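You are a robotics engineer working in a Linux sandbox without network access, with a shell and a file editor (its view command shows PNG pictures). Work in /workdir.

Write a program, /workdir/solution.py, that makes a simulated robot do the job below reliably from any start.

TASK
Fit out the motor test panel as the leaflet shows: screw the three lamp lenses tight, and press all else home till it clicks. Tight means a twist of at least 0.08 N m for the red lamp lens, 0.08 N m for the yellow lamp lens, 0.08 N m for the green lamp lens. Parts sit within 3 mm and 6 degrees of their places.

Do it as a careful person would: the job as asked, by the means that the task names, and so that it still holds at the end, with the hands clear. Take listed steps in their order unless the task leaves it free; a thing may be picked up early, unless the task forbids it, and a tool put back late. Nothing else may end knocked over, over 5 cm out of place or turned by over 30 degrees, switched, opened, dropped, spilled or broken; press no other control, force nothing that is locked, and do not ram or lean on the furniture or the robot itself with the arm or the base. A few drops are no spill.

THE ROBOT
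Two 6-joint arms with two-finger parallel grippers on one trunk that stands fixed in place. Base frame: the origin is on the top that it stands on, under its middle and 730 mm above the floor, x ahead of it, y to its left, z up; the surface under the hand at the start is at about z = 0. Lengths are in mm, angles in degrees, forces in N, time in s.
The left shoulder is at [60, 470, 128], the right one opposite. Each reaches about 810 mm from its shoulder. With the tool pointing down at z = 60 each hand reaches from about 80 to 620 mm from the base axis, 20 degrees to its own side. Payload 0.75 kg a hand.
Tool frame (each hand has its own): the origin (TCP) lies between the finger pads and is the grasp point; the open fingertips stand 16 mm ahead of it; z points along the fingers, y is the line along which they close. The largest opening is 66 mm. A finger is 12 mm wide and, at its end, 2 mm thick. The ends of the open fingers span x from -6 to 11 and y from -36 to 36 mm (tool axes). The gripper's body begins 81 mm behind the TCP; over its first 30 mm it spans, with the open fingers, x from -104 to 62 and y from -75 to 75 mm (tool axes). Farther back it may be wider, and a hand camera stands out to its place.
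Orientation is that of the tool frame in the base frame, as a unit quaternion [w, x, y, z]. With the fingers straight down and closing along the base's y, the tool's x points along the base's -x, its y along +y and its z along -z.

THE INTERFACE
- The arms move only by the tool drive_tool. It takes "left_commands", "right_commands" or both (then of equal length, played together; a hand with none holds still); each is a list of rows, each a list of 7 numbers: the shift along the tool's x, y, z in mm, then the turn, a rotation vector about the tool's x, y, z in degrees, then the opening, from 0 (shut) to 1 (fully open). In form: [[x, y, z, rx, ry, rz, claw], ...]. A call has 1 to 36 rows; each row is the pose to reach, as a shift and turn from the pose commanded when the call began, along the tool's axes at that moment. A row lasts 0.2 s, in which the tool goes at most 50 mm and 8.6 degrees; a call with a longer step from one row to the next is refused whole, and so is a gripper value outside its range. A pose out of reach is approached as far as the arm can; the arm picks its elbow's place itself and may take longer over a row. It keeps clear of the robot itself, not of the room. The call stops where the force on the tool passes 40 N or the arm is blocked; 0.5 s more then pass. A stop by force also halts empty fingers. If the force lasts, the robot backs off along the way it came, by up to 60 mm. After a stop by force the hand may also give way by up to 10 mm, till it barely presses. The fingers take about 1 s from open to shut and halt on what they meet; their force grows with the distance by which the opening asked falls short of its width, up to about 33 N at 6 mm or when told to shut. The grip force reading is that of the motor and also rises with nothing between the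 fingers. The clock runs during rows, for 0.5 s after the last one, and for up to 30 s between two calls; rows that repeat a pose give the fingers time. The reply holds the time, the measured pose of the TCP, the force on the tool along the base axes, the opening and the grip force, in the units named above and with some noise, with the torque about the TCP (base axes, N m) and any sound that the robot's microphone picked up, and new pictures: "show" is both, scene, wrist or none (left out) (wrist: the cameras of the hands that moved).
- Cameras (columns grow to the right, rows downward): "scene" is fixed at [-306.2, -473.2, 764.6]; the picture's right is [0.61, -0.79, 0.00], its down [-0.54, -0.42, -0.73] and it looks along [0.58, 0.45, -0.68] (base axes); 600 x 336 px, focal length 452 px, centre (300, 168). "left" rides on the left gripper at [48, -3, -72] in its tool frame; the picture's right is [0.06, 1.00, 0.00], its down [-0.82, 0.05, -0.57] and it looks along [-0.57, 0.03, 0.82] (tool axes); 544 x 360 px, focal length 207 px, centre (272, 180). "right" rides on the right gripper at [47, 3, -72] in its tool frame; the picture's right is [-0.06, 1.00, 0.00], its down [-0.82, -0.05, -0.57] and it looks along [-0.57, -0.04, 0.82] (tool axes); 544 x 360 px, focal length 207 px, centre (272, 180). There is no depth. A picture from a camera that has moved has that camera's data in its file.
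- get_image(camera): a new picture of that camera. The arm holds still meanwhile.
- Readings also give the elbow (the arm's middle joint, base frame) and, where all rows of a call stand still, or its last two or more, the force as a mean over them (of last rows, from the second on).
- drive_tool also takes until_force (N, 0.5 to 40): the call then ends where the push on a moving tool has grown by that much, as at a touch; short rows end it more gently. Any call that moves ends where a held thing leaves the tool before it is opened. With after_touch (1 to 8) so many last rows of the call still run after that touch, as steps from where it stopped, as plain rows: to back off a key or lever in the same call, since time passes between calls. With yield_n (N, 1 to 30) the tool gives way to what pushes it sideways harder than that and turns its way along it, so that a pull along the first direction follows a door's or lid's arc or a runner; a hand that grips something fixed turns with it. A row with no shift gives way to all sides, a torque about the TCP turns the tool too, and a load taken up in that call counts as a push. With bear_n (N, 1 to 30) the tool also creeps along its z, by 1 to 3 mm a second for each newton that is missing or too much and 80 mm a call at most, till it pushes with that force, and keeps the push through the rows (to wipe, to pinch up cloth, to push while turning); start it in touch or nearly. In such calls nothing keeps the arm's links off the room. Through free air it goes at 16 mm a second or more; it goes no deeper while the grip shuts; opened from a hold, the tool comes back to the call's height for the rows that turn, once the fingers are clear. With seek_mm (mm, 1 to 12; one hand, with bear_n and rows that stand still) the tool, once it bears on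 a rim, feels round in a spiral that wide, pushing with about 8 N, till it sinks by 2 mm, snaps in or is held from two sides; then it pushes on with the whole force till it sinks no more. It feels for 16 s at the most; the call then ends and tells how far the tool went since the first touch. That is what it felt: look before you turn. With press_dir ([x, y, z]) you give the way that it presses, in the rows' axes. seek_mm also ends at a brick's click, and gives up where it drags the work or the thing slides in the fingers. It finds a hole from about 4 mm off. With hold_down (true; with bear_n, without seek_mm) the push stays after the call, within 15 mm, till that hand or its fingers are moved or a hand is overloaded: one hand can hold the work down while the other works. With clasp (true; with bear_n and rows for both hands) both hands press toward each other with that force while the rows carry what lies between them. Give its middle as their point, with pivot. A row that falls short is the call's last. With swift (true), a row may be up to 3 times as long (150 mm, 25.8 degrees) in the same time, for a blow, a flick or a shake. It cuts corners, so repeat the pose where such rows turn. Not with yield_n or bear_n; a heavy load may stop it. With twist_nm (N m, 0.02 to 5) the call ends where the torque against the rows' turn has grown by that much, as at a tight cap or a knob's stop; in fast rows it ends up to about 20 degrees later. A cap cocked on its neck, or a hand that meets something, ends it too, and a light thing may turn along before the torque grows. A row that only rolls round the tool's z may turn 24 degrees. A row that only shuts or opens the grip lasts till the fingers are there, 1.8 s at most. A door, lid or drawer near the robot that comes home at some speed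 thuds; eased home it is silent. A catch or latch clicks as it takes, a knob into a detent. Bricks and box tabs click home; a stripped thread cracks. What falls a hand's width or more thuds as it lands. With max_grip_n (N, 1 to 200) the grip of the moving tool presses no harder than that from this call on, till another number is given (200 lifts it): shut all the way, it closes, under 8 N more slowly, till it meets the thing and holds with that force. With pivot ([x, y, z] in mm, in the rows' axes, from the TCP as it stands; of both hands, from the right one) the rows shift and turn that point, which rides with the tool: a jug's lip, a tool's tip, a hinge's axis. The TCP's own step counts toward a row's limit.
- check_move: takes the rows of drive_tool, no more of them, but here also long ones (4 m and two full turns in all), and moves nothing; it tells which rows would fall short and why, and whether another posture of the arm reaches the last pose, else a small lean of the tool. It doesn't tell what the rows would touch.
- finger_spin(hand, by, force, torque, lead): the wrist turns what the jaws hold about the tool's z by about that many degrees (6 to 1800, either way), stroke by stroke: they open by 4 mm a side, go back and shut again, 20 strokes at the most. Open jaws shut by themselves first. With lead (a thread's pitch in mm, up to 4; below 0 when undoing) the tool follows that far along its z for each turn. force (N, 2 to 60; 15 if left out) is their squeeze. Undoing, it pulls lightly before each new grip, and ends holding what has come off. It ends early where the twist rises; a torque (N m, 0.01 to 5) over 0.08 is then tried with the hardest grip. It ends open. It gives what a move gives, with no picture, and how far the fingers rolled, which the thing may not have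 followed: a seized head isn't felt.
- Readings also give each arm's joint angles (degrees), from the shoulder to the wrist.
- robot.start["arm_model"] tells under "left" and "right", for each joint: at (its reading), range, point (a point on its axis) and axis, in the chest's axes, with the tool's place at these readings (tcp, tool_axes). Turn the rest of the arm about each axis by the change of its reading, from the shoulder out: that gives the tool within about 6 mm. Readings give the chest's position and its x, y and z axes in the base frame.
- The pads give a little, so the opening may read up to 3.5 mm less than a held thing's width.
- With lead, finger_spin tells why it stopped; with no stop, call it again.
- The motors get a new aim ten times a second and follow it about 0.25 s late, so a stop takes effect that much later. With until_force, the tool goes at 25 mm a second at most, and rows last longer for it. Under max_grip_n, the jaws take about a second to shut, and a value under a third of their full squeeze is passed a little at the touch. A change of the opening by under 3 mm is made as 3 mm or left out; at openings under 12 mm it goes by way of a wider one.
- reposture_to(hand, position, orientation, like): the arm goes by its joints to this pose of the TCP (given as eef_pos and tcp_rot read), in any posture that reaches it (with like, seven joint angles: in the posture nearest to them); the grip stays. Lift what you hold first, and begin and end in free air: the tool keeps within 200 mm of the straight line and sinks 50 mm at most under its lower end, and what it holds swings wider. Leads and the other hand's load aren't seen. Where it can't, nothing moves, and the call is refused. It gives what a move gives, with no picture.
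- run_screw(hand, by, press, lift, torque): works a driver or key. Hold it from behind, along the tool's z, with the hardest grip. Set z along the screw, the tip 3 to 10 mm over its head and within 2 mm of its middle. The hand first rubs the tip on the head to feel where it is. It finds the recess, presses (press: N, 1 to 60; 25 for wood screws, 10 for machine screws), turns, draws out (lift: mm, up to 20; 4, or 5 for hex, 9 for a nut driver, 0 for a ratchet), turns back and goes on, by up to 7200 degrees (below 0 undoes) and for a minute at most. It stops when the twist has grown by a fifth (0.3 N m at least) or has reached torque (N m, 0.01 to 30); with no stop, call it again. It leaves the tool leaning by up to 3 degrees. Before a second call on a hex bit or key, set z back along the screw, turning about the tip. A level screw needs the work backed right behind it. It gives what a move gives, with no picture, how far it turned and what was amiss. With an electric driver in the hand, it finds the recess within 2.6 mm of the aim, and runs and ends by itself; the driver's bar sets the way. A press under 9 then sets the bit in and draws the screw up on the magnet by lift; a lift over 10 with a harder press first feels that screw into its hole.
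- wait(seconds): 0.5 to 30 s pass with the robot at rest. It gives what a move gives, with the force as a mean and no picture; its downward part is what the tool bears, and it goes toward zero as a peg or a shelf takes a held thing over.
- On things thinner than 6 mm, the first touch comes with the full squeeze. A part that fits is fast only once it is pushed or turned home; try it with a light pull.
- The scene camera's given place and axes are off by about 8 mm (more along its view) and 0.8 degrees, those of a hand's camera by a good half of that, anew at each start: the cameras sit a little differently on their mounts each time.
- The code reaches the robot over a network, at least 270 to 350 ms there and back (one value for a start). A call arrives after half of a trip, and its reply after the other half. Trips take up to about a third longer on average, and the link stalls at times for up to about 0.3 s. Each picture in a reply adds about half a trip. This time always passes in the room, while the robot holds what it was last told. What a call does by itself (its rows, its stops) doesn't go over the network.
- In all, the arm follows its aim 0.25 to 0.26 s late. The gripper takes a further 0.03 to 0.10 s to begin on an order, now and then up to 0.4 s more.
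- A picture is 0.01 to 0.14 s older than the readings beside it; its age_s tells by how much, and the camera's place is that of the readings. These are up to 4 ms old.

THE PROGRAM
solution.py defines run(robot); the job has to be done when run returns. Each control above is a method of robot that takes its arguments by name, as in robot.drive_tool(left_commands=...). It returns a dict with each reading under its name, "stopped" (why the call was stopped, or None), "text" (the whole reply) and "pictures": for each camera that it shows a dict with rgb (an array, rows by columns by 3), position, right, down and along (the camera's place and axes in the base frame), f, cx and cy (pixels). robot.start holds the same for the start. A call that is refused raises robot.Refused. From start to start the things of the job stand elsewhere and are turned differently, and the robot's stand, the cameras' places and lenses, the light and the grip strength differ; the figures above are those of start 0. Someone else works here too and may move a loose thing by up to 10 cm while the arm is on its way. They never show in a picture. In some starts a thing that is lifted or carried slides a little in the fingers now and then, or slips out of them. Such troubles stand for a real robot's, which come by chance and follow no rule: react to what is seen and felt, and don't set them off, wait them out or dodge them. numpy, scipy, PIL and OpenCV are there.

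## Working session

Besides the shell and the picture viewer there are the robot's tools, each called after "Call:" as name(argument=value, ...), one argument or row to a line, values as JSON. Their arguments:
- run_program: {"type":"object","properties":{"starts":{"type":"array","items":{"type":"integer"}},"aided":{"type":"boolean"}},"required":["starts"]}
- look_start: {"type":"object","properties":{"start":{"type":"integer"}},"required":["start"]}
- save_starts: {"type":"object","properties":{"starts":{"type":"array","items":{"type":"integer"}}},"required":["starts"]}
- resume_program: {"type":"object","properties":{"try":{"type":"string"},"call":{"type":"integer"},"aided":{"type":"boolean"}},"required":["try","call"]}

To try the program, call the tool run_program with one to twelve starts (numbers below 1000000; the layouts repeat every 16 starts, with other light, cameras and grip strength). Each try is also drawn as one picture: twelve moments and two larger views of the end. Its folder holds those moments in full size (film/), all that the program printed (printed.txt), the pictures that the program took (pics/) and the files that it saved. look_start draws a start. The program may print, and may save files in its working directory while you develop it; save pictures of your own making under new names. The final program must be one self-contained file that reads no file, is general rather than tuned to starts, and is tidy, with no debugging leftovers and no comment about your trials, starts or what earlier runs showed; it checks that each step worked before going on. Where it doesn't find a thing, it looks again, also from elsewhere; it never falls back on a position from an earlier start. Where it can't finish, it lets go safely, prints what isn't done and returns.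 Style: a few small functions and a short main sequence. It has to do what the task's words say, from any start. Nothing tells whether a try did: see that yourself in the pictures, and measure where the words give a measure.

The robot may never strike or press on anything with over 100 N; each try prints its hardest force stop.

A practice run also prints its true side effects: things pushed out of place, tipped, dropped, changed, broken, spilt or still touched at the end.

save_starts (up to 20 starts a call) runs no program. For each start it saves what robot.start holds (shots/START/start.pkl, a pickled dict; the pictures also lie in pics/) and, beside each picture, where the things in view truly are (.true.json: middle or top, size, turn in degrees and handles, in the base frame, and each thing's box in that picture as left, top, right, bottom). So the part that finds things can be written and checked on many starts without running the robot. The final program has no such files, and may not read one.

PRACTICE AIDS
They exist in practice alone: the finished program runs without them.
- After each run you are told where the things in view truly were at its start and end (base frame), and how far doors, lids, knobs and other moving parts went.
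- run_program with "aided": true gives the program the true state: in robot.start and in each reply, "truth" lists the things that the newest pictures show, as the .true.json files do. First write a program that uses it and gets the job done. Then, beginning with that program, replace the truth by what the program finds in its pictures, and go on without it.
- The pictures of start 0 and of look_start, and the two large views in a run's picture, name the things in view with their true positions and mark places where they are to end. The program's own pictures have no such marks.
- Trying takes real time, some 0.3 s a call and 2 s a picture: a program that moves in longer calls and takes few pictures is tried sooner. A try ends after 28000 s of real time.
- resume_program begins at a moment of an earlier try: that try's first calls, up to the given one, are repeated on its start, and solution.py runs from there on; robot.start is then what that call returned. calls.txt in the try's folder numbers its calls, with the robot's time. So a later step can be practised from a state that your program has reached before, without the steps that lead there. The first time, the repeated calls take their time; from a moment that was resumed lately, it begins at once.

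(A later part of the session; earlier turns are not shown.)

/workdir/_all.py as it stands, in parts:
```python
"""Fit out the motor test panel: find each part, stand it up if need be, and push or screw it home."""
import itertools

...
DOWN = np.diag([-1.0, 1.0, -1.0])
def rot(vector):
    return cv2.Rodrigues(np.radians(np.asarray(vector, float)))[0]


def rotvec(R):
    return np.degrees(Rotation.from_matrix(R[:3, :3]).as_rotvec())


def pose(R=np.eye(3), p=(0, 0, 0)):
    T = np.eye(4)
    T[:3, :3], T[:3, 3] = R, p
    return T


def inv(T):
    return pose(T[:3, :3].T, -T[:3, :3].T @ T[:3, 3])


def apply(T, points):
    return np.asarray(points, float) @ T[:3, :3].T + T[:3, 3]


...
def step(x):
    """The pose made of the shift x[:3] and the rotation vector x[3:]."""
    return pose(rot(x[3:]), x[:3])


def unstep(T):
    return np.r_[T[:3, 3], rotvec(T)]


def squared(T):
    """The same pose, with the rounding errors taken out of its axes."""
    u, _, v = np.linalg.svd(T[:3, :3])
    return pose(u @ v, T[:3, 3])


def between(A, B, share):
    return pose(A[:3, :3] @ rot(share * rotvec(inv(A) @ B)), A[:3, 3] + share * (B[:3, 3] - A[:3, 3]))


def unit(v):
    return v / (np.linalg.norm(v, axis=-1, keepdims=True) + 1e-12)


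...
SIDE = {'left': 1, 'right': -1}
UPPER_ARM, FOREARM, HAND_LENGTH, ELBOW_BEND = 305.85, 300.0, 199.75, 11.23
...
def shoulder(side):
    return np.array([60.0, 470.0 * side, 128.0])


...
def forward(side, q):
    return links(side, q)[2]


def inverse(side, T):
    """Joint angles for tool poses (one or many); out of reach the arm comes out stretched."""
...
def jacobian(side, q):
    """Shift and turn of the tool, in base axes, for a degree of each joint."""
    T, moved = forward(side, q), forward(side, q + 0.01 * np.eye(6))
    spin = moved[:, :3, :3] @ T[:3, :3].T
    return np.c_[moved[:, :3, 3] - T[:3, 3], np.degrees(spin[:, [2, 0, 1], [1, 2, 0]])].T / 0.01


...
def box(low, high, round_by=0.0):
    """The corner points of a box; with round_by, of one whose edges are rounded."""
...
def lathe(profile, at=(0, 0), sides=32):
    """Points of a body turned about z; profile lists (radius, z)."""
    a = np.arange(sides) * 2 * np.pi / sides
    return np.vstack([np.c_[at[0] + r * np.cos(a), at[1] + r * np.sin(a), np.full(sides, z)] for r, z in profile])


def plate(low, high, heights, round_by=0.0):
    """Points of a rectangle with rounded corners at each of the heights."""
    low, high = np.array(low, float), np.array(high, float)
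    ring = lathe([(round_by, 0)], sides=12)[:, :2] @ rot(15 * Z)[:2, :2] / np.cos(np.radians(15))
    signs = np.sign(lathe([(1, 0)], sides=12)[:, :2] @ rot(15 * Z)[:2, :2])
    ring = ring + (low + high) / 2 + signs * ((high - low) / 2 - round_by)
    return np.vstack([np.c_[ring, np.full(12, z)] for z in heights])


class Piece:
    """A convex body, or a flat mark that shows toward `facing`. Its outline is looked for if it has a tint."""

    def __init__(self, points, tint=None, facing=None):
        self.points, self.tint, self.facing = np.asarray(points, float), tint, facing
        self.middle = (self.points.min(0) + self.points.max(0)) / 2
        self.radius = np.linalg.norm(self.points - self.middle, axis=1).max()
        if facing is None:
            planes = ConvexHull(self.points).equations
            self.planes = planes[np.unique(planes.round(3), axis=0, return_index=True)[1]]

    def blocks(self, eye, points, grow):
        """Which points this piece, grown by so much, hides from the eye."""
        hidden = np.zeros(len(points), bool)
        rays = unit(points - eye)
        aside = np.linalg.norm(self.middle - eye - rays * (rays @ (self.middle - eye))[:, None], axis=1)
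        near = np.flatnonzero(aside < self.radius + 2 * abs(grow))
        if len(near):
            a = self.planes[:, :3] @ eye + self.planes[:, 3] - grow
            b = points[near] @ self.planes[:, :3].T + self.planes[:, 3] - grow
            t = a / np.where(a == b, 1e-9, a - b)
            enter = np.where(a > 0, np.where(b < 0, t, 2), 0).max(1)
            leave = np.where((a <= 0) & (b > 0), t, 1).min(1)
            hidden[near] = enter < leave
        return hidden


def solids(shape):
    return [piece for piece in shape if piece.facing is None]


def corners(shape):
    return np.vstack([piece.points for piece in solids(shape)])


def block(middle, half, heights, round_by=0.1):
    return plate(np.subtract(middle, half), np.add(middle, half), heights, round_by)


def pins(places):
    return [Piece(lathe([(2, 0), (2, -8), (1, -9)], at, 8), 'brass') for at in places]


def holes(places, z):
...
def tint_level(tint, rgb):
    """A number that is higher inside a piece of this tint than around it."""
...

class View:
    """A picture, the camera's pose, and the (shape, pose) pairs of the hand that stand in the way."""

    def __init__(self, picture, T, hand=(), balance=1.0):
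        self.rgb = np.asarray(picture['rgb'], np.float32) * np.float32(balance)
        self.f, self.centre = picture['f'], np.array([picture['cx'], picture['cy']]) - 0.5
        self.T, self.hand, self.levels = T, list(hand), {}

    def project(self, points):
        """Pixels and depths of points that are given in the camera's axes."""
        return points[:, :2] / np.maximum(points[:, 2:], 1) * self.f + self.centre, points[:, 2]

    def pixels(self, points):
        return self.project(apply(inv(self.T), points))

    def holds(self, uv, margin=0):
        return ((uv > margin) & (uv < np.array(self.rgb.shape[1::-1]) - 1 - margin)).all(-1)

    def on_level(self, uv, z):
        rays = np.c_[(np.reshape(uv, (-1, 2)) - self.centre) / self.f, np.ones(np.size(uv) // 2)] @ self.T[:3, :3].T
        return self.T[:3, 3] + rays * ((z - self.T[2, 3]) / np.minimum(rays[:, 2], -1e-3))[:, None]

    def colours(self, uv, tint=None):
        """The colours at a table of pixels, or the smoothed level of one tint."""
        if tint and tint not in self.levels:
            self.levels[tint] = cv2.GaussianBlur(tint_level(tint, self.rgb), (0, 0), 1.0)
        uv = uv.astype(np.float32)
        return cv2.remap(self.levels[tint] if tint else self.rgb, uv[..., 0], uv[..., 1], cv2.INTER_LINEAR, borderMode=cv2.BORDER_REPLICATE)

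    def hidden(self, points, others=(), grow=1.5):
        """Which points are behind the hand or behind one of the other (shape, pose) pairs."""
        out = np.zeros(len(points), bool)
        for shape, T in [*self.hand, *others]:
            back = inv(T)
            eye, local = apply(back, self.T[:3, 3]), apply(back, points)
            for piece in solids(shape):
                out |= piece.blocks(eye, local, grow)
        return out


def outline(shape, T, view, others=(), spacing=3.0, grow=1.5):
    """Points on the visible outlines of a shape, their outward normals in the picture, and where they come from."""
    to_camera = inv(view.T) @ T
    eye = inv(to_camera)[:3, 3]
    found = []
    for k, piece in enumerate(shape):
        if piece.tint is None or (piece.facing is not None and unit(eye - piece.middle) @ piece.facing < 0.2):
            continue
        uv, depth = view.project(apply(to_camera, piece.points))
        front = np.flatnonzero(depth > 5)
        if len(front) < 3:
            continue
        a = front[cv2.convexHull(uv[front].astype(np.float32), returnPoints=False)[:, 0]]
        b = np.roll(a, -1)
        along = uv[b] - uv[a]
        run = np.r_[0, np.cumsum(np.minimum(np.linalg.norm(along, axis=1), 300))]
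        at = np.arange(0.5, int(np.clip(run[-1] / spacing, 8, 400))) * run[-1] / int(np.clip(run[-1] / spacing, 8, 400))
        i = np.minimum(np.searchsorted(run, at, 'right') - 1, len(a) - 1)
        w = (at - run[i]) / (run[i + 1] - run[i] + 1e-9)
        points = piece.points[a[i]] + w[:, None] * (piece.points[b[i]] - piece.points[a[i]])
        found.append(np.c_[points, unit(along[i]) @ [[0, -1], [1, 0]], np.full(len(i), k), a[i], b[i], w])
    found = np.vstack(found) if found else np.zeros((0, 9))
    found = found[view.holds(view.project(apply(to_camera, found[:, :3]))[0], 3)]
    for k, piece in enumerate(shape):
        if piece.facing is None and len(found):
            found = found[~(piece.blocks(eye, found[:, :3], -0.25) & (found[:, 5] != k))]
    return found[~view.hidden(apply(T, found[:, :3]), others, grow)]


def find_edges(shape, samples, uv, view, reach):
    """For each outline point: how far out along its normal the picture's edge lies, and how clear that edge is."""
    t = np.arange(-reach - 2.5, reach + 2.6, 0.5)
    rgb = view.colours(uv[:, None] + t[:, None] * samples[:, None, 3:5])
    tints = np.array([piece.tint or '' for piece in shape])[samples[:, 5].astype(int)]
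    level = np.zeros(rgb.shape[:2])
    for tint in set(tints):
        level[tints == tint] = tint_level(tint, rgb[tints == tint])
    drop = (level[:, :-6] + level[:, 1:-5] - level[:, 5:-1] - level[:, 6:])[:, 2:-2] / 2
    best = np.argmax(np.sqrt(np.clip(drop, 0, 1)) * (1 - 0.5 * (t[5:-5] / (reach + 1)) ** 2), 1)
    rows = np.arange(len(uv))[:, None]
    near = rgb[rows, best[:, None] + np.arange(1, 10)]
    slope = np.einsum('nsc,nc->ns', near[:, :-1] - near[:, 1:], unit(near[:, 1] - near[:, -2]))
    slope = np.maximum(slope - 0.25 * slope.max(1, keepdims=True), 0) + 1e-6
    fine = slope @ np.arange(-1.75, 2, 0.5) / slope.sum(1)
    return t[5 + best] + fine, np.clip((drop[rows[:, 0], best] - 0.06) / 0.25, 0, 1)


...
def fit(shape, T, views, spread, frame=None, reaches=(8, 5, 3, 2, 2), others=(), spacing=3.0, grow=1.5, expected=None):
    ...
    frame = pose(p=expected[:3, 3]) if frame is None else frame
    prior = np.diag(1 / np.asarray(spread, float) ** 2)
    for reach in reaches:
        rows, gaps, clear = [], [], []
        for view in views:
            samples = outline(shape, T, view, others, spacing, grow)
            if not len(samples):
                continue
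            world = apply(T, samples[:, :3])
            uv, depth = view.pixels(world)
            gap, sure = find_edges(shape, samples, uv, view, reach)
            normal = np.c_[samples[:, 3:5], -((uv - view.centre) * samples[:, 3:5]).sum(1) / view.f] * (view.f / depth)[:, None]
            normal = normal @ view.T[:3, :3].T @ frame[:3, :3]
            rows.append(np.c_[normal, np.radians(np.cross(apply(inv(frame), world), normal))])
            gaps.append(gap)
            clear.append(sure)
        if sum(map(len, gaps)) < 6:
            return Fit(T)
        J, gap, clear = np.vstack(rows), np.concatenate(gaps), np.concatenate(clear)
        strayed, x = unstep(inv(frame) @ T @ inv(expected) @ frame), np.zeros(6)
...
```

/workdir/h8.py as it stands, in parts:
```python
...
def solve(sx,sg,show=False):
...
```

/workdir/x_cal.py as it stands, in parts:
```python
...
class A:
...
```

```bash
cd /workdir; mkdir -p old; cp -r src old/src1; mv g*.py h*.py m[0-9].py x_cal.py t2.py old/; cp dev.py old/
python3 - <<'E'
s=open('src/c_shape.py').read()
a=s.index('def solids(shape)')
s=s[:a]+'''class Shape(list):
    """The pieces of one rigid thing."""

    def __init__(self, *pieces):
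        super().__init__(pieces)
        self.solids = [k for k, piece in enumerate(self) if piece.facing is None]
        self.corners = np.vstack([self[k].points for k in self.solids])
        self.middle = (self.corners.min(0) + self.corners.max(0)) / 2
        self.tints = np.array([piece.tint or '' for piece in self])
        self.balls = np.array([[*self[k].middle, self[k].radius] for k in self.solids])

    def blocks(self, eye, points, grow, owners=-1):
        """Which points are hidden from the eye by a piece that is not their own."""
        rays, to = unit(points - eye), self.balls[:, :3] - eye
        near = (to ** 2).sum(1)[:, None] - (to @ rays.T) ** 2 < (self.balls[:, 3:] + 2 * abs(grow)) ** 2
        hidden = np.zeros(len(points), bool)
        for i in np.flatnonzero(near.any(1)):
            asked = near[i] & ~hidden & (owners != self.solids[i])
            hidden[asked] = self[self.solids[i]].blocks(eye, points[asked], grow)
        return hidden


class Thing:
    def __init__(self, shape, T):
        self.shape, self.T = shape, T

    @property
    def middle(self):
        return apply(self.T, self.shape.middle)


'''
a=s.index('        hidden = np.zeros(len(points), bool)\n        rays');b=s.index('class Shape')
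s=s[:a]+'''        a = self.planes[:, :3] @ eye + self.planes[:, 3] - grow
        b = points @ self.planes[:, :3].T + self.planes[:, 3] - grow
        t = a / np.where(a == b, 1e-9, a - b)
        return np.where(a > 0, np.where(b < 0, t, 2), 0).max(1) < np.where((a <= 0) & (b > 0), t, 1).min(1)


'''+s[b:]
s=s.replace('''class Piece:''','''def block(middle, half, heights, round_by=0.1):
    """Points of a rectangle with rounded corners at each of the heights."""
    ring = lathe([(1, 0)], sides=12)[:, :2] @ rot(15 * Z)[:2, :2] / np.cos(np.radians(15))
    ring = round_by * ring + middle + np.sign(ring) * (np.array(half) - round_by)
    return np.vstack([np.c_[ring, np.full(12, z)] for z in heights])


class Piece:''')
a=s.index('def plate(');b=s.index('def block(')
s=s[:a]+s[b:]
open('src/c_shape.py','w').write(s)
E
cat > src/d_parts.py <<'E'
# ---------------------------------------------------------------- the things of the job
def pins(places):
    return [Piece(lathe([(2, 0), (2, -8), (1, -9)], at, 8), 'brass') for at in places]


def holes(places, z):
    return [Piece(lathe([(2.15, z)], at, 12), 'dark', Z) for at in places]


# Panel and boards have their axes as seen from the robot: x away from it, y to the left, z up from the table.
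PANEL_TOP, SOCKET_TOP, FUSE_BASE_TOP, LAMP_DISC_TOP = 33.1, 43.4, 38.6, 36.9
LINK_PLACES = [(0, -35), (0, -70), (0, -105)]
RELAY_PLACES = [(72, -35), (72, -100)]
FUSE_PLACES = [(0, 38), (0, 74), (0, 110)]
LAMP_PLACES = [(-72, 75), (-72, 0), (-72, -75)]
RING_PLACES = [(72, 105), (72, 45)]
LINK_PINS, RELAY_PINS = np.array([(-9.5, 0), (9.5, 0)]), np.array([(9, 0), (-7, 9), (-7, -9)])
BOARD_TOP, NEST_TOP = 9.0, 20.0
NESTS, LINK_HOLDERS = [(60, -75), (-10, -75)], [(60, 85), (60, 45), (60, 5)]


def panel_shape():
    pieces = [Piece(box((-105.1, -140.1, 2.8), (105.1, 140.1, PANEL_TOP), 3.6), 'grey'),
              Piece(block(FUSE_PLACES[1], (28.9, 50.9), [PANEL_TOP, FUSE_BASE_TOP], 1), 'dark')]
    for at in LINK_PLACES:
        pieces += [Piece(block(at, (20, 11), [PANEL_TOP, SOCKET_TOP - 0.1], 2)),
                   Piece(block(at, (20, 11), [SOCKET_TOP - 0.1], 2), 'light', Z), *holes(LINK_PINS + at, SOCKET_TOP)]
    for at in RELAY_PLACES:
        pieces += [Piece(block(at, (19.9, 19.9), [PANEL_TOP, SOCKET_TOP], 2), 'dark'), *holes(RELAY_PINS + at, SOCKET_TOP + 0.1)]
    for _, y in FUSE_PLACES:
        pieces += [Piece(block((x, y), (3.7, 9.9), [FUSE_BASE_TOP, 49.6])) for x in (-20, 20)]
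    for at in LAMP_PLACES:
        pieces += [Piece(lathe([(15, LAMP_DISC_TOP)], at), 'light', Z), Piece(lathe([(15, PANEL_TOP), (15, LAMP_DISC_TOP - 0.1)], at, 16)),
                   Piece(lathe([(9.3, LAMP_DISC_TOP), (9.3, 42.7)], at, 16), 'brass'), Piece(lathe([(4, 42.7), (4, 51)], at, 8))]
    for at, r in zip(RING_PLACES, (21.35, 18.3)):
        pieces += [Piece(lathe([(r, 41.8)], at), 'light', Z), Piece(lathe([(r, PANEL_TOP), (r, 41.7)], at, 16))]
    return Shape(*pieces)


def board_shape(*fittings):
    return Shape(Piece(block((0, 0), (110, 115), [0, BOARD_TOP]), 'tan'), Piece(block((-98, 0), (9, 55), [BOARD_TOP + 0.1]), 'grey', Z), *fittings)


def capacitor_shape(r, height, band, band_tint, tint, top_tint):
    return Shape(Piece(lathe([(r + 0.1, z) for z in band]), band_tint), Piece(lathe([(r - 1.6, height + 0.2)]), top_tint, Z),
                 Piece(lathe([(r - 0.5, 0), (r, 0.7), (r, height - 0.7), (r - 0.5, height)]), tint))


def relay_shape(tint, *extras):
    return Shape(Piece(box((-16.9, -16.9, 5), (16.9, 16.9, 44), 1.8), tint), Piece(box((-16.8, -16.8, 0), (16.8, 16.8, 6.1), 0.8), 'dark'),
                 Piece(block((-11, 0), (4, 12.7), [44.5]), 'white', Z), Piece(box((-17.1, -14.1, 25.3), (-17, 14.1, 34.7)), 'grey', -X),
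                 *pins(RELAY_PINS), *extras)


def lens_shape(tint):
    profile = [(13.35, 0), (13.35, 14), (12.95, 17), (11.65, 20), (8.2, 23), (3.5, 24.6), (1, 25)]
    return Shape(Piece(lathe(profile, sides=24), tint), Piece(lathe([(9.6, -0.1)], sides=24), 'dark', -Z))


@functools.lru_cache(None)
def finger_shape(gap):
    """Both fingers in the tool's axes: the blade, whose outline is known well, and the bulge behind it."""
    blade = [(-1.4, -0.1, 16), (8.5, -0.1, 16), (-1.4, 1.75, 16), (8.5, 1.75, 16), (18.5, 23.9, -34), (18.5, 5.3, -34),
             (-32.85, 8.8, -70), (-32.85, 28.8, -70), (18.5, 23.9, -70)]
    bulge = [(x, y, z) for x, z, far in [(-20, -32, 24), (18, -32, 24), (27, -40, 33), (28, -60, 36), (20, -85, 36), (-20, -85, 36)]
             for y in (12, far)]
    return Shape(*[Piece((np.array(points) + gap / 2 * Y) * (1, side, 1), tint)
                   for side in (1, -1) for points, tint in ((blade, 'dark'), (bulge, None))])


PANEL = panel_shape()
FUSE_BOARD = board_shape(*[Piece(block((x, y), (4.5, 11), [BOARD_TOP, 23])) for x in (-25, -65) for y in (5, -40, -85)])
RELAY_BOARD = board_shape(*[Piece(block(at, (21, 21), [BOARD_TOP, NEST_TOP])) for at in NESTS],
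                          *[Piece(block(at, (20, 11), [BOARD_TOP, NEST_TOP])) for at in LINK_HOLDERS],
                          *holes([pin + at for at in LINK_HOLDERS for pin in LINK_PINS], NEST_TOP + 0.1))
LEAFLET = Shape(Piece([(x, y, z) for x, z in ((-96, 0), (50, 265), (96, 0)) for y in (-210, 210)], 'white'))
TRUNK = Shape(Piece(lathe([(60, 0), (60, 400)])),
              *[Piece(lathe([(r, 0), (r, top)], (60, y))) for y in (-470, 470) for r, top in ((116, 20), (80, 200))])

UPRIGHT, LYING, FLAT, OVERTURNED = np.eye(3), rot(90 * Y), rot(90 * X), rot(180 * X)
ROUND, HALF_TURN, KEYED = range(0, 360, 15), (0, 180), (0,)
LEANS = [0, 20, -20, 35, -35, 40, -40, 45, -45, 50, -50, 55, -55, 70, -70, 90, -90]


def grips(closing, width, heights, leans, depths, cost=0.0):
    """Ways to hold a part, as (tool pose in its axes, width, cost). The pads close along the given level direction on
    the point at such a height, which lies so far behind the fingertips; with lean 0 they come from the part's top."""
    found = []
    for (i, height), lean, depth, roll in itertools.product(enumerate(heights), leans, depths, (0, 180)):
        R = rot((closing - 90) * Z) @ DOWN @ rot(lean * Y) @ rot(roll * Z)
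        pad = (3.5 * min(1, 6 / depth), 0, 16 - depth)
        found.append((pose(R, height * Z - R @ pad), width, cost + 0.1 * i + 0.6 * (1 - depth / max(depths)) ** 2))
    return found


class Kind:
    """A sort of part. Its first piece has the tint by which it is spotted; z runs up through it as it is fitted."""

    def __init__(self, name, shape, spins, attitudes, rests, holds, seats, stands=()):
        self.name, self.shape, self.attitudes, self.rests = name, shape, attitudes, rests
        self.spins = np.array([pose(rot(spin * Z)) for spin in spins])
        self.round = len(spins) > 2
        self.grips, self.widths, self.grip_costs = map(np.array, zip(*holds))
        self.seats, self.stands = seats, [pose(p=(*at, NEST_TOP)) for at in stands]


def seats_at(places, z, R=UPRIGHT):
    return [pose(R, (*at, z)) for at in places]


def capacitor(name, shape, place):
    width, _, height = np.ptp(shape.corners, axis=0)
    return Kind(name, shape, ROUND, [LYING, UPRIGHT, OVERTURNED], [UPRIGHT],
                grips(90, width, (0.6 * height, 0.45 * height, 0.75 * height), LEANS + [180, 135, -135], (14, 10, 6)), seats_at([place], PANEL_TOP))


def relay(name, shape, place):
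    sides = [LYING @ rot(turn * Z) for turn in (0, 90, 180, 270)]
    holds = [grip for closing in (0, 90) for grip in grips(closing, 34, (25, 18, 33), LEANS, (14, 8))]
    return Kind(name, shape, KEYED, sides + [UPRIGHT], sides, holds, seats_at([place], SOCKET_TOP), NESTS)


def lens(tint, place):
    return Kind(tint + ' lamp lens', lens_shape(tint), ROUND, [UPRIGHT, LYING, OVERTURNED], [UPRIGHT, LYING],
                grips(90, 27, (9, 12), LEANS + [180, 135, -135, 130, -130, 140, -140], (7, 4)), seats_at([place], LAMP_DISC_TOP))


BLACK_CAPACITOR = capacitor('black capacitor', capacitor_shape(17.8, 59.6, (26.7, 45.1), 'yellow', 'dark', 'light'), RING_PLACES[0])
WHITE_CAPACITOR = capacitor('white capacitor', capacitor_shape(15, 51.7, (23.6, 38.1), 'blue', 'white', None), RING_PLACES[1])
RELAY = relay('orange relay', relay_shape('orange'), RELAY_PLACES[0])
TIMER = relay('blue timer', relay_shape('blue', Piece(lathe([(7.2, 44), (7.2, 47.9)], (5, 0), 16), 'dark')), RELAY_PLACES[1])
FUSE = Kind('fuse', Shape(*[Piece(lathe([(6.7, -z), (6.7, z)], sides=16), tint) for z, tint in ((3.5, 'red'), (16, 'white'), (25.3, 'grey'))]),
            ROUND, [LYING], [LYING], grips(90, 13.5, (0, 6, -6), (90, -90, 70, -70, 110, -110), (5.5, 4)),
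            seats_at(FUSE_PLACES, FUSE_BASE_TOP + 8.5, LYING))
COVER = Kind('fuse cover', Shape(Piece(box((-6.5, -20, 27), (6.5, 20, 43.2), 2), 'dark'), Piece(box((-32.2, -54.1, 0), (32.2, 54.1, 28)), 'grey')),
             HALF_TURN, [UPRIGHT], [UPRIGHT], grips(0, 13, (37,), (0, 20, -20), (6,)), seats_at(FUSE_PLACES[1:2], PANEL_TOP))
LINK = Kind('link plug', Shape(Piece(box((-15.7, -6.5, 0), (15.7, 6.5, 19.3), 1.2), 'red'), *pins(LINK_PINS)), HALF_TURN,
            [FLAT, UPRIGHT, LYING, OVERTURNED], [FLAT],
            grips(0, 31.5, (10, 13), LEANS + [180, 135, -135], (7, 4.5, 3)) + grips(90, 13, (10,), LEANS, (7, 4.5), 0.3),
            seats_at(LINK_PLACES, SOCKET_TOP), LINK_HOLDERS)
LENSES = [lens(tint, place) for tint, place in zip(('red', 'yellow', 'green'), LAMP_PLACES)]
LEAFLET_ORDER = [BLACK_CAPACITOR, WHITE_CAPACITOR, RELAY, TIMER, FUSE, COVER, LINK, *LENSES]


E
python3 - <<'E'
s=open('/workdir/src/a_geom.py').read()
s=s.replace("import itertools","import functools\nimport itertools")
open('/workdir/src/a_geom.py','w').write(s)
s=open('/workdir/src/e_fit.py').read()
a=s.index('class View');b=s.index('def outline')
s=s[:a]+'''class View:
    """A picture, the camera's pose, and the things of the hand that stand in the way."""

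    def __init__(self, picture, T, in_hand=(), balance=1.0):
        self.picture, self.T, self.in_hand, self.levels = picture, T, list(in_hand), {}
        self.rgb, self.balance = np.asarray(picture['rgb'], np.float32), np.float32(balance)
        self.f, self.centre = picture['f'], np.array([picture['cx'], picture['cy']]) - 0.5

    def project(self, points):
        """Pixels and depths of points that are given in the camera's axes."""
        return points[..., :2] / np.maximum(points[..., 2:], 1) * self.f + self.centre, points[..., 2]

    def pixels(self, points):
        return self.project(apply(inv(self.T), points))

    def holds(self, uv, margin=0):
        return ((uv > margin) & (uv < np.array(self.rgb.shape[1::-1]) - 1 - margin)).all(-1)

    def colours(self, uv, tint=None):
        """The colours at a table of pixels, or the smoothed level of one tint."""
        if tint and tint not in self.levels:
            self.levels[tint] = cv2.GaussianBlur(tint_level(tint, self.rgb * self.balance), (0, 0), 1.0)
        found = cv2.remap(self.levels[tint] if tint else self.rgb, uv.astype(np.float32), None, cv2.INTER_LINEAR, borderMode=cv2.BORDER_REPLICATE)
        return found if tint else found * self.balance

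    def hidden(self, points, others=(), grow=1.5):
        """Which points are behind the hand or behind one of the other things."""
        out = np.zeros(len(points), bool)
        for thing in [*self.in_hand, *others]:
            back = inv(thing.T)
            out |= thing.shape.blocks(apply(back, self.T[:3, 3]), apply(back, points), grow)
        return out

    def shows(self, points, others=()):
        return self.holds(self.pixels(points)[0], 3) & ~self.hidden(points, others)


'''+s[b:]
s=s.replace('''    for k, piece in enumerate(shape):
        if piece.facing is None and len(found):
            found = found[~(piece.blocks(eye, found[:, :3], -0.25) & (found[:, 5] != k))]
''','''    found = found[~shape.blocks(eye, found[:, :3], -0.25, found[:, 5])]
''')
s=s.replace("np.array([piece.tint or '' for piece in shape])[","shape.tints[")
s=s.replace('''        world = apply(T, samples[:, :3])
        uv = view.pixels(world)[0]
        uv = uv[:, None] + shifts[:, :2] @ np.stack([view.pixels(world + way)[0] - uv for way in (X, Y)], 1)
''','''        uv = view.project(apply(inv(view.T) @ T, samples[:, :3])[:, None] + shifts @ view.T[:3, :3])[0]
''')
open('/workdir/src/e_fit.py','w').write(s)
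E
cat > src/f_hand.py <<'E'
# ---------------------------------------------------------------- a hand: where it truly is, and how it is moved
FULL_GAP = 66.0
# The readings are off by six joint offsets and by a shift and turn of the arm about its shoulder.
USUAL_ERRORS = np.array([0, 0.2, 0, 0, 0.15, 0, 0, 0, 0.4, 0, -0.3, 0])
ERROR_SPREAD = np.array([0.6, 0.5, 0.5, 2.6, 1.7, 2.8, 6, 4, 1.5, 0.3, 0.4, 0.4])


class Trouble(Exception):
    """A step did not work out."""


def sag_and_friction(q):
    """For each joint, in degrees: how far the arm's weight bends it, and how far it trails a moving command."""
    s, c = np.sin(np.radians(q)), np.cos(np.radians(q))
    fore_s, fore_c = np.sin(np.radians(q[1] + q[2])), np.cos(np.radians(q[1] + q[2]))
    reach = (UPPER_ARM * np.sin(np.radians(q[1] + ELBOW_BEND)) + FOREARM * fore_s + 100 * (fore_s * c[4] + fore_c * s[4] * c[3])) / 500
    sag = [0, 1.62 * reach - 0.19, 0.36, -0.41 * fore_s * s[3] * s[4], 0.33 * (fore_s * c[3] * c[4] + fore_c * s[4]), -0.07]
    return np.array(sag), np.array([0.17, 0.35 + 0.79 * abs(reach), 0.44, 0.13, 0.19, 0.28])


def pose_gap(A, B):
    """Shift and turn from pose A to pose B, in base axes."""
    return np.r_[B[:3, 3] - A[:3, 3], rotvec(B[:3, :3] @ A[:3, :3].T)]


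class Hand:
    def __init__(self, robot, name):
        self.robot, self.name, self.side = robot, name, SIDE[name]
        self.errors, self.sightings, self.balance = USUAL_ERRORS.copy(), [], np.ones(3)
        self.claw, self.aim, self.load = 1.0, None, None
        self.read(robot.start)
        picture = robot.start['pictures'][name]
        camera = squared(pose(np.array([picture['right'], picture['down'], picture['along']]).T, picture['position']))
        self.mount = inv(forward(self.side, self.q)) @ camera

    def read(self, reply):
        """Take in a reply. The joint angles come rounded, so the pose reading refines them."""
        self.reply, self.gap = reply, reply[self.name + '_finger_gap']
        self.force = np.array(reply[self.name + '_contact_force'])
        q = np.array(reply[self.name + '_joint angles'])[[0, 1, 3, 4, 5, 6]]
        T = pose(Rotation.from_quat(np.roll(reply[self.name + '_tcp_rot'], -1)).as_matrix(), reply[self.name + '_eef_pos'])
        weights = np.array([10, 10, 10, 15, 15, 15])
        J = jacobian(self.side, q) * weights[:, None]
        self.q = q + np.linalg.solve(J.T @ J + np.eye(6) / 0.035 ** 2, J.T @ (weights * pose_gap(forward(self.side, q), T)))

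    def stand(self, errors):
        return pose(p=shoulder(self.side)) @ step(errors[6:]) @ pose(p=-shoulder(self.side))

    def tool(self, q, errors=None):
        """The tool's true pose at these joint readings."""
        errors = self.errors if errors is None else errors
        return self.stand(errors) @ forward(self.side, q + errors[:6])

    def joints(self, T):
        return inverse(self.side, inv(self.stand(self.errors)) @ T) - self.errors[:6]

    @property
    def T(self):
        return self.tool(self.q)

    def calibrate(self):
        """Find the errors that best explain the sightings: joint readings, the tool's pose as seen, and its weights."""
        def misses(errors):
            tools = self.tool(np.array([q for q, _, _ in self.sightings]), errors)
            seen = [weights @ pose_gap(tool, T) for tool, (_, T, weights) in zip(tools, self.sightings)]
            return np.concatenate([(errors - USUAL_ERRORS) / ERROR_SPREAD, *seen])
        self.errors = least_squares(misses, self.errors, loss='soft_l1', f_scale=2, xtol=1e-3, ftol=1e-3, max_nfev=12).x

    def view(self, picture, q, gap):
        tool = self.tool(q)
        view = View(picture, tool @ self.mount, [Thing(finger_shape(round(gap)), tool)], self.balance)
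        view.hand, view.q, view.gap = self, q, gap
        return view

    def look(self):
        """The view from here: the picture that came with the last move, or else a new one."""
        pictures = self.reply.pop('pictures', None) or self.robot.get_image(camera=self.name)['pictures']
        return self.view(pictures[self.name], self.q, self.gap)

    def anchor(self):
        """Rows count from the last command, which is not read back: make it a known one."""
        self.aim = forward(self.side, self.q - sag_and_friction(self.q)[0])
        turn = np.roll(Rotation.from_matrix(self.aim[:3, :3]).as_quat(), 1)
        self.read(self.robot.reposture_to(hand=self.name, position=self.aim[:3, 3].tolist(), orientation=turn.tolist()))

    def send(self, commands, show='none', **options):
        """Play joint commands as rows, in as many calls as that takes. Returns why the robot stopped, if it did."""
        if self.aim is None:
            self.anchor()
        poses = [self.aim]
        for last, T in ((poses[-1], T) for T in forward(self.side, np.array(commands))):
            gap = pose_gap(last, T)
            count = int(max(np.linalg.norm(gap[:3]) / 49, np.linalg.norm(gap[3:]) / 8.4)) + 1
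            poses += [between(last, T, (k + 1) / count) for k in range(count)]
        poses = poses[1:]
        while poses:
            count = len(poses) if len(poses) <= 22 else min(20, len(poses) - 5)
            rows = [[*unstep(inv(self.aim) @ T).tolist(), self.claw] for T in poses[:count]]
            self.aim, poses = poses[count - 1], poses[count:]
            self.read(self.robot.drive_tool(**{self.name + '_commands': rows}, show='none' if poses else show, **options))
            if self.reply['stopped']:
                self.aim = None
                return self.reply['stopped']

    def drive(self, route, speed=200, gap=None, show='none'):
        """Pass through joint positions, leading each joint by its sag and friction, and come to rest without strain."""
        self.claw = self.claw if gap is None else float(np.clip(gap / FULL_GAP, 0, 1))
        commands = []
        for a, b in zip([self.q, *route], route):
            moves = [pose_gap(*pair) for pair in itertools.pairwise(forward(self.side, np.linspace(a, b, 7)))]
            count = int(max(np.linalg.norm(moves, axis=1).sum() / speed * 5, np.linalg.norm(np.array(moves)[:, 3:], axis=1).sum() / 7.4)) + 1
            for q in np.linspace(a, b, count + 1)[1:]:
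                sag, friction = sag_and_friction(q)
                commands.append(q - sag + friction * np.clip((b - a) / 0.05, -1, 1))
        stopped = self.send(commands + commands[-1:] * 2 + [q - sag], show)
        if stopped:
            raise Trouble(f'the {self.name} hand was stopped: {stopped}')

    def line(self, T, speed=100, **options):
        """Go straight to a pose."""
        count = int(np.linalg.norm(pose_gap(self.T, T)) / (speed / 5.2)) + 1
        self.drive([self.joints(between(self.T, T, (k + 1) / count)) for k in range(count)], speed, **options)

    def settle(self, T, within, tries=5):
        """Correct small misses until the tool is this close to its place, seen from above."""
        for _ in range(tries):
            if np.linalg.norm(pose_gap(self.T, T)[:3] * (1, 1, 0.4)) < within:
                return
            self.line(T)

    def set_gap(self, gap, show='none'):
        """Move the fingers alone."""
        self.claw = float(np.clip(gap / FULL_GAP, 0, 1))
        self.read(self.robot.drive_tool(**{self.name + '_commands': [[0, 0, 0, 0, 0, 0, self.claw]] * 2}, show=show))


E
cat > dev.py <<'E'
"""development helpers: loads the src parts into one namespace"""
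import glob,pickle,os,sys,time,json
_src=''.join(open(f).read() for f in sorted(glob.glob('/workdir/src/[a-w]_*.py')))
open('/workdir/_all.py','w').write(_src)
exec(compile(_src,'/workdir/_all.py','exec'),globals())
from ld import grid,load
np.set_printoptions(suppress=True,precision=2,linewidth=200)
def rgb8(v,gamma=1.): return np.clip(255*(np.clip(v.rgb*v.balance,0,255)/255)**gamma,0,255).astype(np.uint8)
def dots(im,v,things,M,others=(),spacing=1.5):
    for t in things:
        s=outline(t.shape,t.T,v,[o for o in others if o is not t],spacing=spacing)
        if not len(s): continue
        u,_=v.pixels(apply(t.T,s[:,:3]));g,su=find_edges(t.shape,s,u,v,2)
        for p,a,b in zip(u@M[:,:2].T+M[:,2],g,su): cv2.circle(im,tuple(np.round(p).astype(int)),1,(0,255,255) if abs(a)<.8 and b>.3 else (255,0,255),-1)
    return im
def draw(v,things,scale=2,gamma=.9,others=()):
    M=np.array([[scale,0,(scale-1)/2],[0,scale,(scale-1)/2]],float)
    return dots(cv2.warpAffine(rgb8(v,gamma),M,(int(544*scale),int(360*scale)),flags=cv2.INTER_CUBIC),v,things,M,others,5/scale)
def crop(v,things,c=None,w=45,size=260,others=(),gamma=.9):
    c=things[0].middle if c is None else c
    uv,z=v.pixels(c[None]);r=v.f*w/z[0];sc=size/(2*r)
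    M=np.array([[sc,0,size/2-sc*uv[0,0]],[0,sc,size/2-sc*uv[0,1]]])
    return dots(cv2.warpAffine(rgb8(v,gamma),M,(size,size),flags=cv2.INTER_CUBIC),v,things,M,others,max(1.5,5/sc))
E
python3 -c "
from dev import *
print([(k.name,len(k.grips)) for k in LEAFLET_ORDER])"; python3 --version; sed -n '/^def outline/,$p' src/e_fit.py | head -40
```

```text
[('black capacitor', 360), ('white capacitor', 360), ('orange relay', 408), ('blue timer', 408), ('fuse', 72), ('fuse cover', 6), ('link plug', 308), ('red lamp lens', 192), ('yellow lamp lens', 192), ('green lamp lens', 192)]
Python 3.13.15
def outline(shape, T, view, others=(), spacing=3.0, grow=1.5):
    """Points on the visible outlines of a shape, their outward normals in the picture, and where they come from."""
    to_camera = inv(view.T) @ T
    eye = inv(to_camera)[:3, 3]
    found = []
    for k, piece in enumerate(shape):
        if piece.tint is None or (piece.facing is not None and unit(eye - piece.middle) @ piece.facing < 0.2):
            continue
        uv, depth = view.project(apply(to_camera, piece.points))
        front = np.flatnonzero(depth > 5)
        if len(front) < 3:
            continue
        a = front[cv2.convexHull(uv[front].astype(np.float32), returnPoints=False)[:, 0]]
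        b = np.roll(a, -1)
        along = uv[b] - uv[a]
        run = np.r_[0, np.cumsum(np.minimum(np.linalg.norm(along, axis=1), 300))]
        at = np.arange(0.5, int(np.clip(run[-1] / spacing, 8, 400))) * run[-1] / int(np.clip(run[-1] / spacing, 8, 400))
        i = np.minimum(np.searchsorted(run, at, 'right') - 1, len(a) - 1)
        w = (at - run[i]) / (run[i + 1] - run[i] + 1e-9)
        points = piece.points[a[i]] + w[:, None] * (piece.points[b[i]] - piece.points[a[i]])
        found.append(np.c_[points, unit(along[i]) @ [[0, -1], [1, 0]], np.full(len(i), k), a[i], b[i], w])
    found = np.vstack(found) if found else np.zeros((0, 9))
    found = found[view.holds(view.project(apply(to_camera, found[:, :3]))[0], 3)]
    found = found[~shape.blocks(eye, found[:, :3], -0.25, found[:, 5])]
    return found[~view.hidden(apply(T, found[:, :3]), others, grow)]


def find_edges(shape, samples, uv, view, reach):
    """For each outline point: how far out along its normal the picture's edge lies, and how clear that edge is."""
    t = np.arange(-reach - 2.5, reach + 2.6, 0.5)
    rgb = view.colours(uv[:, None] + t[:, None] * samples[:, None, 3:5])
    tints = shape.tints[samples[:, 5].astype(int)]
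    level = np.zeros(rgb.shape[:2])
    for tint in set(tints):
        level[tints == tint] = tint_level(tint, rgb[tints == tint])
    drop = (level[:, :-6] + level[:, 1:-5] - level[:, 5:-1] - level[:, 6:])[:, 2:-2] / 2
    best = np.argmax(np.sqrt(np.clip(drop, 0, 1)) * (1 - 0.5 * (t[5:-5] / (reach + 1)) ** 2), 1)
    rows = np.arange(len(uv))[:, None]
    near = rgb[rows, best[:, None] + np.arange(1, 10)]
    slope = np.einsum('nsc,nc->ns', near[:, :-1] - near[:, 1:], unit(near[:, 1] - near[:, -2]))
```

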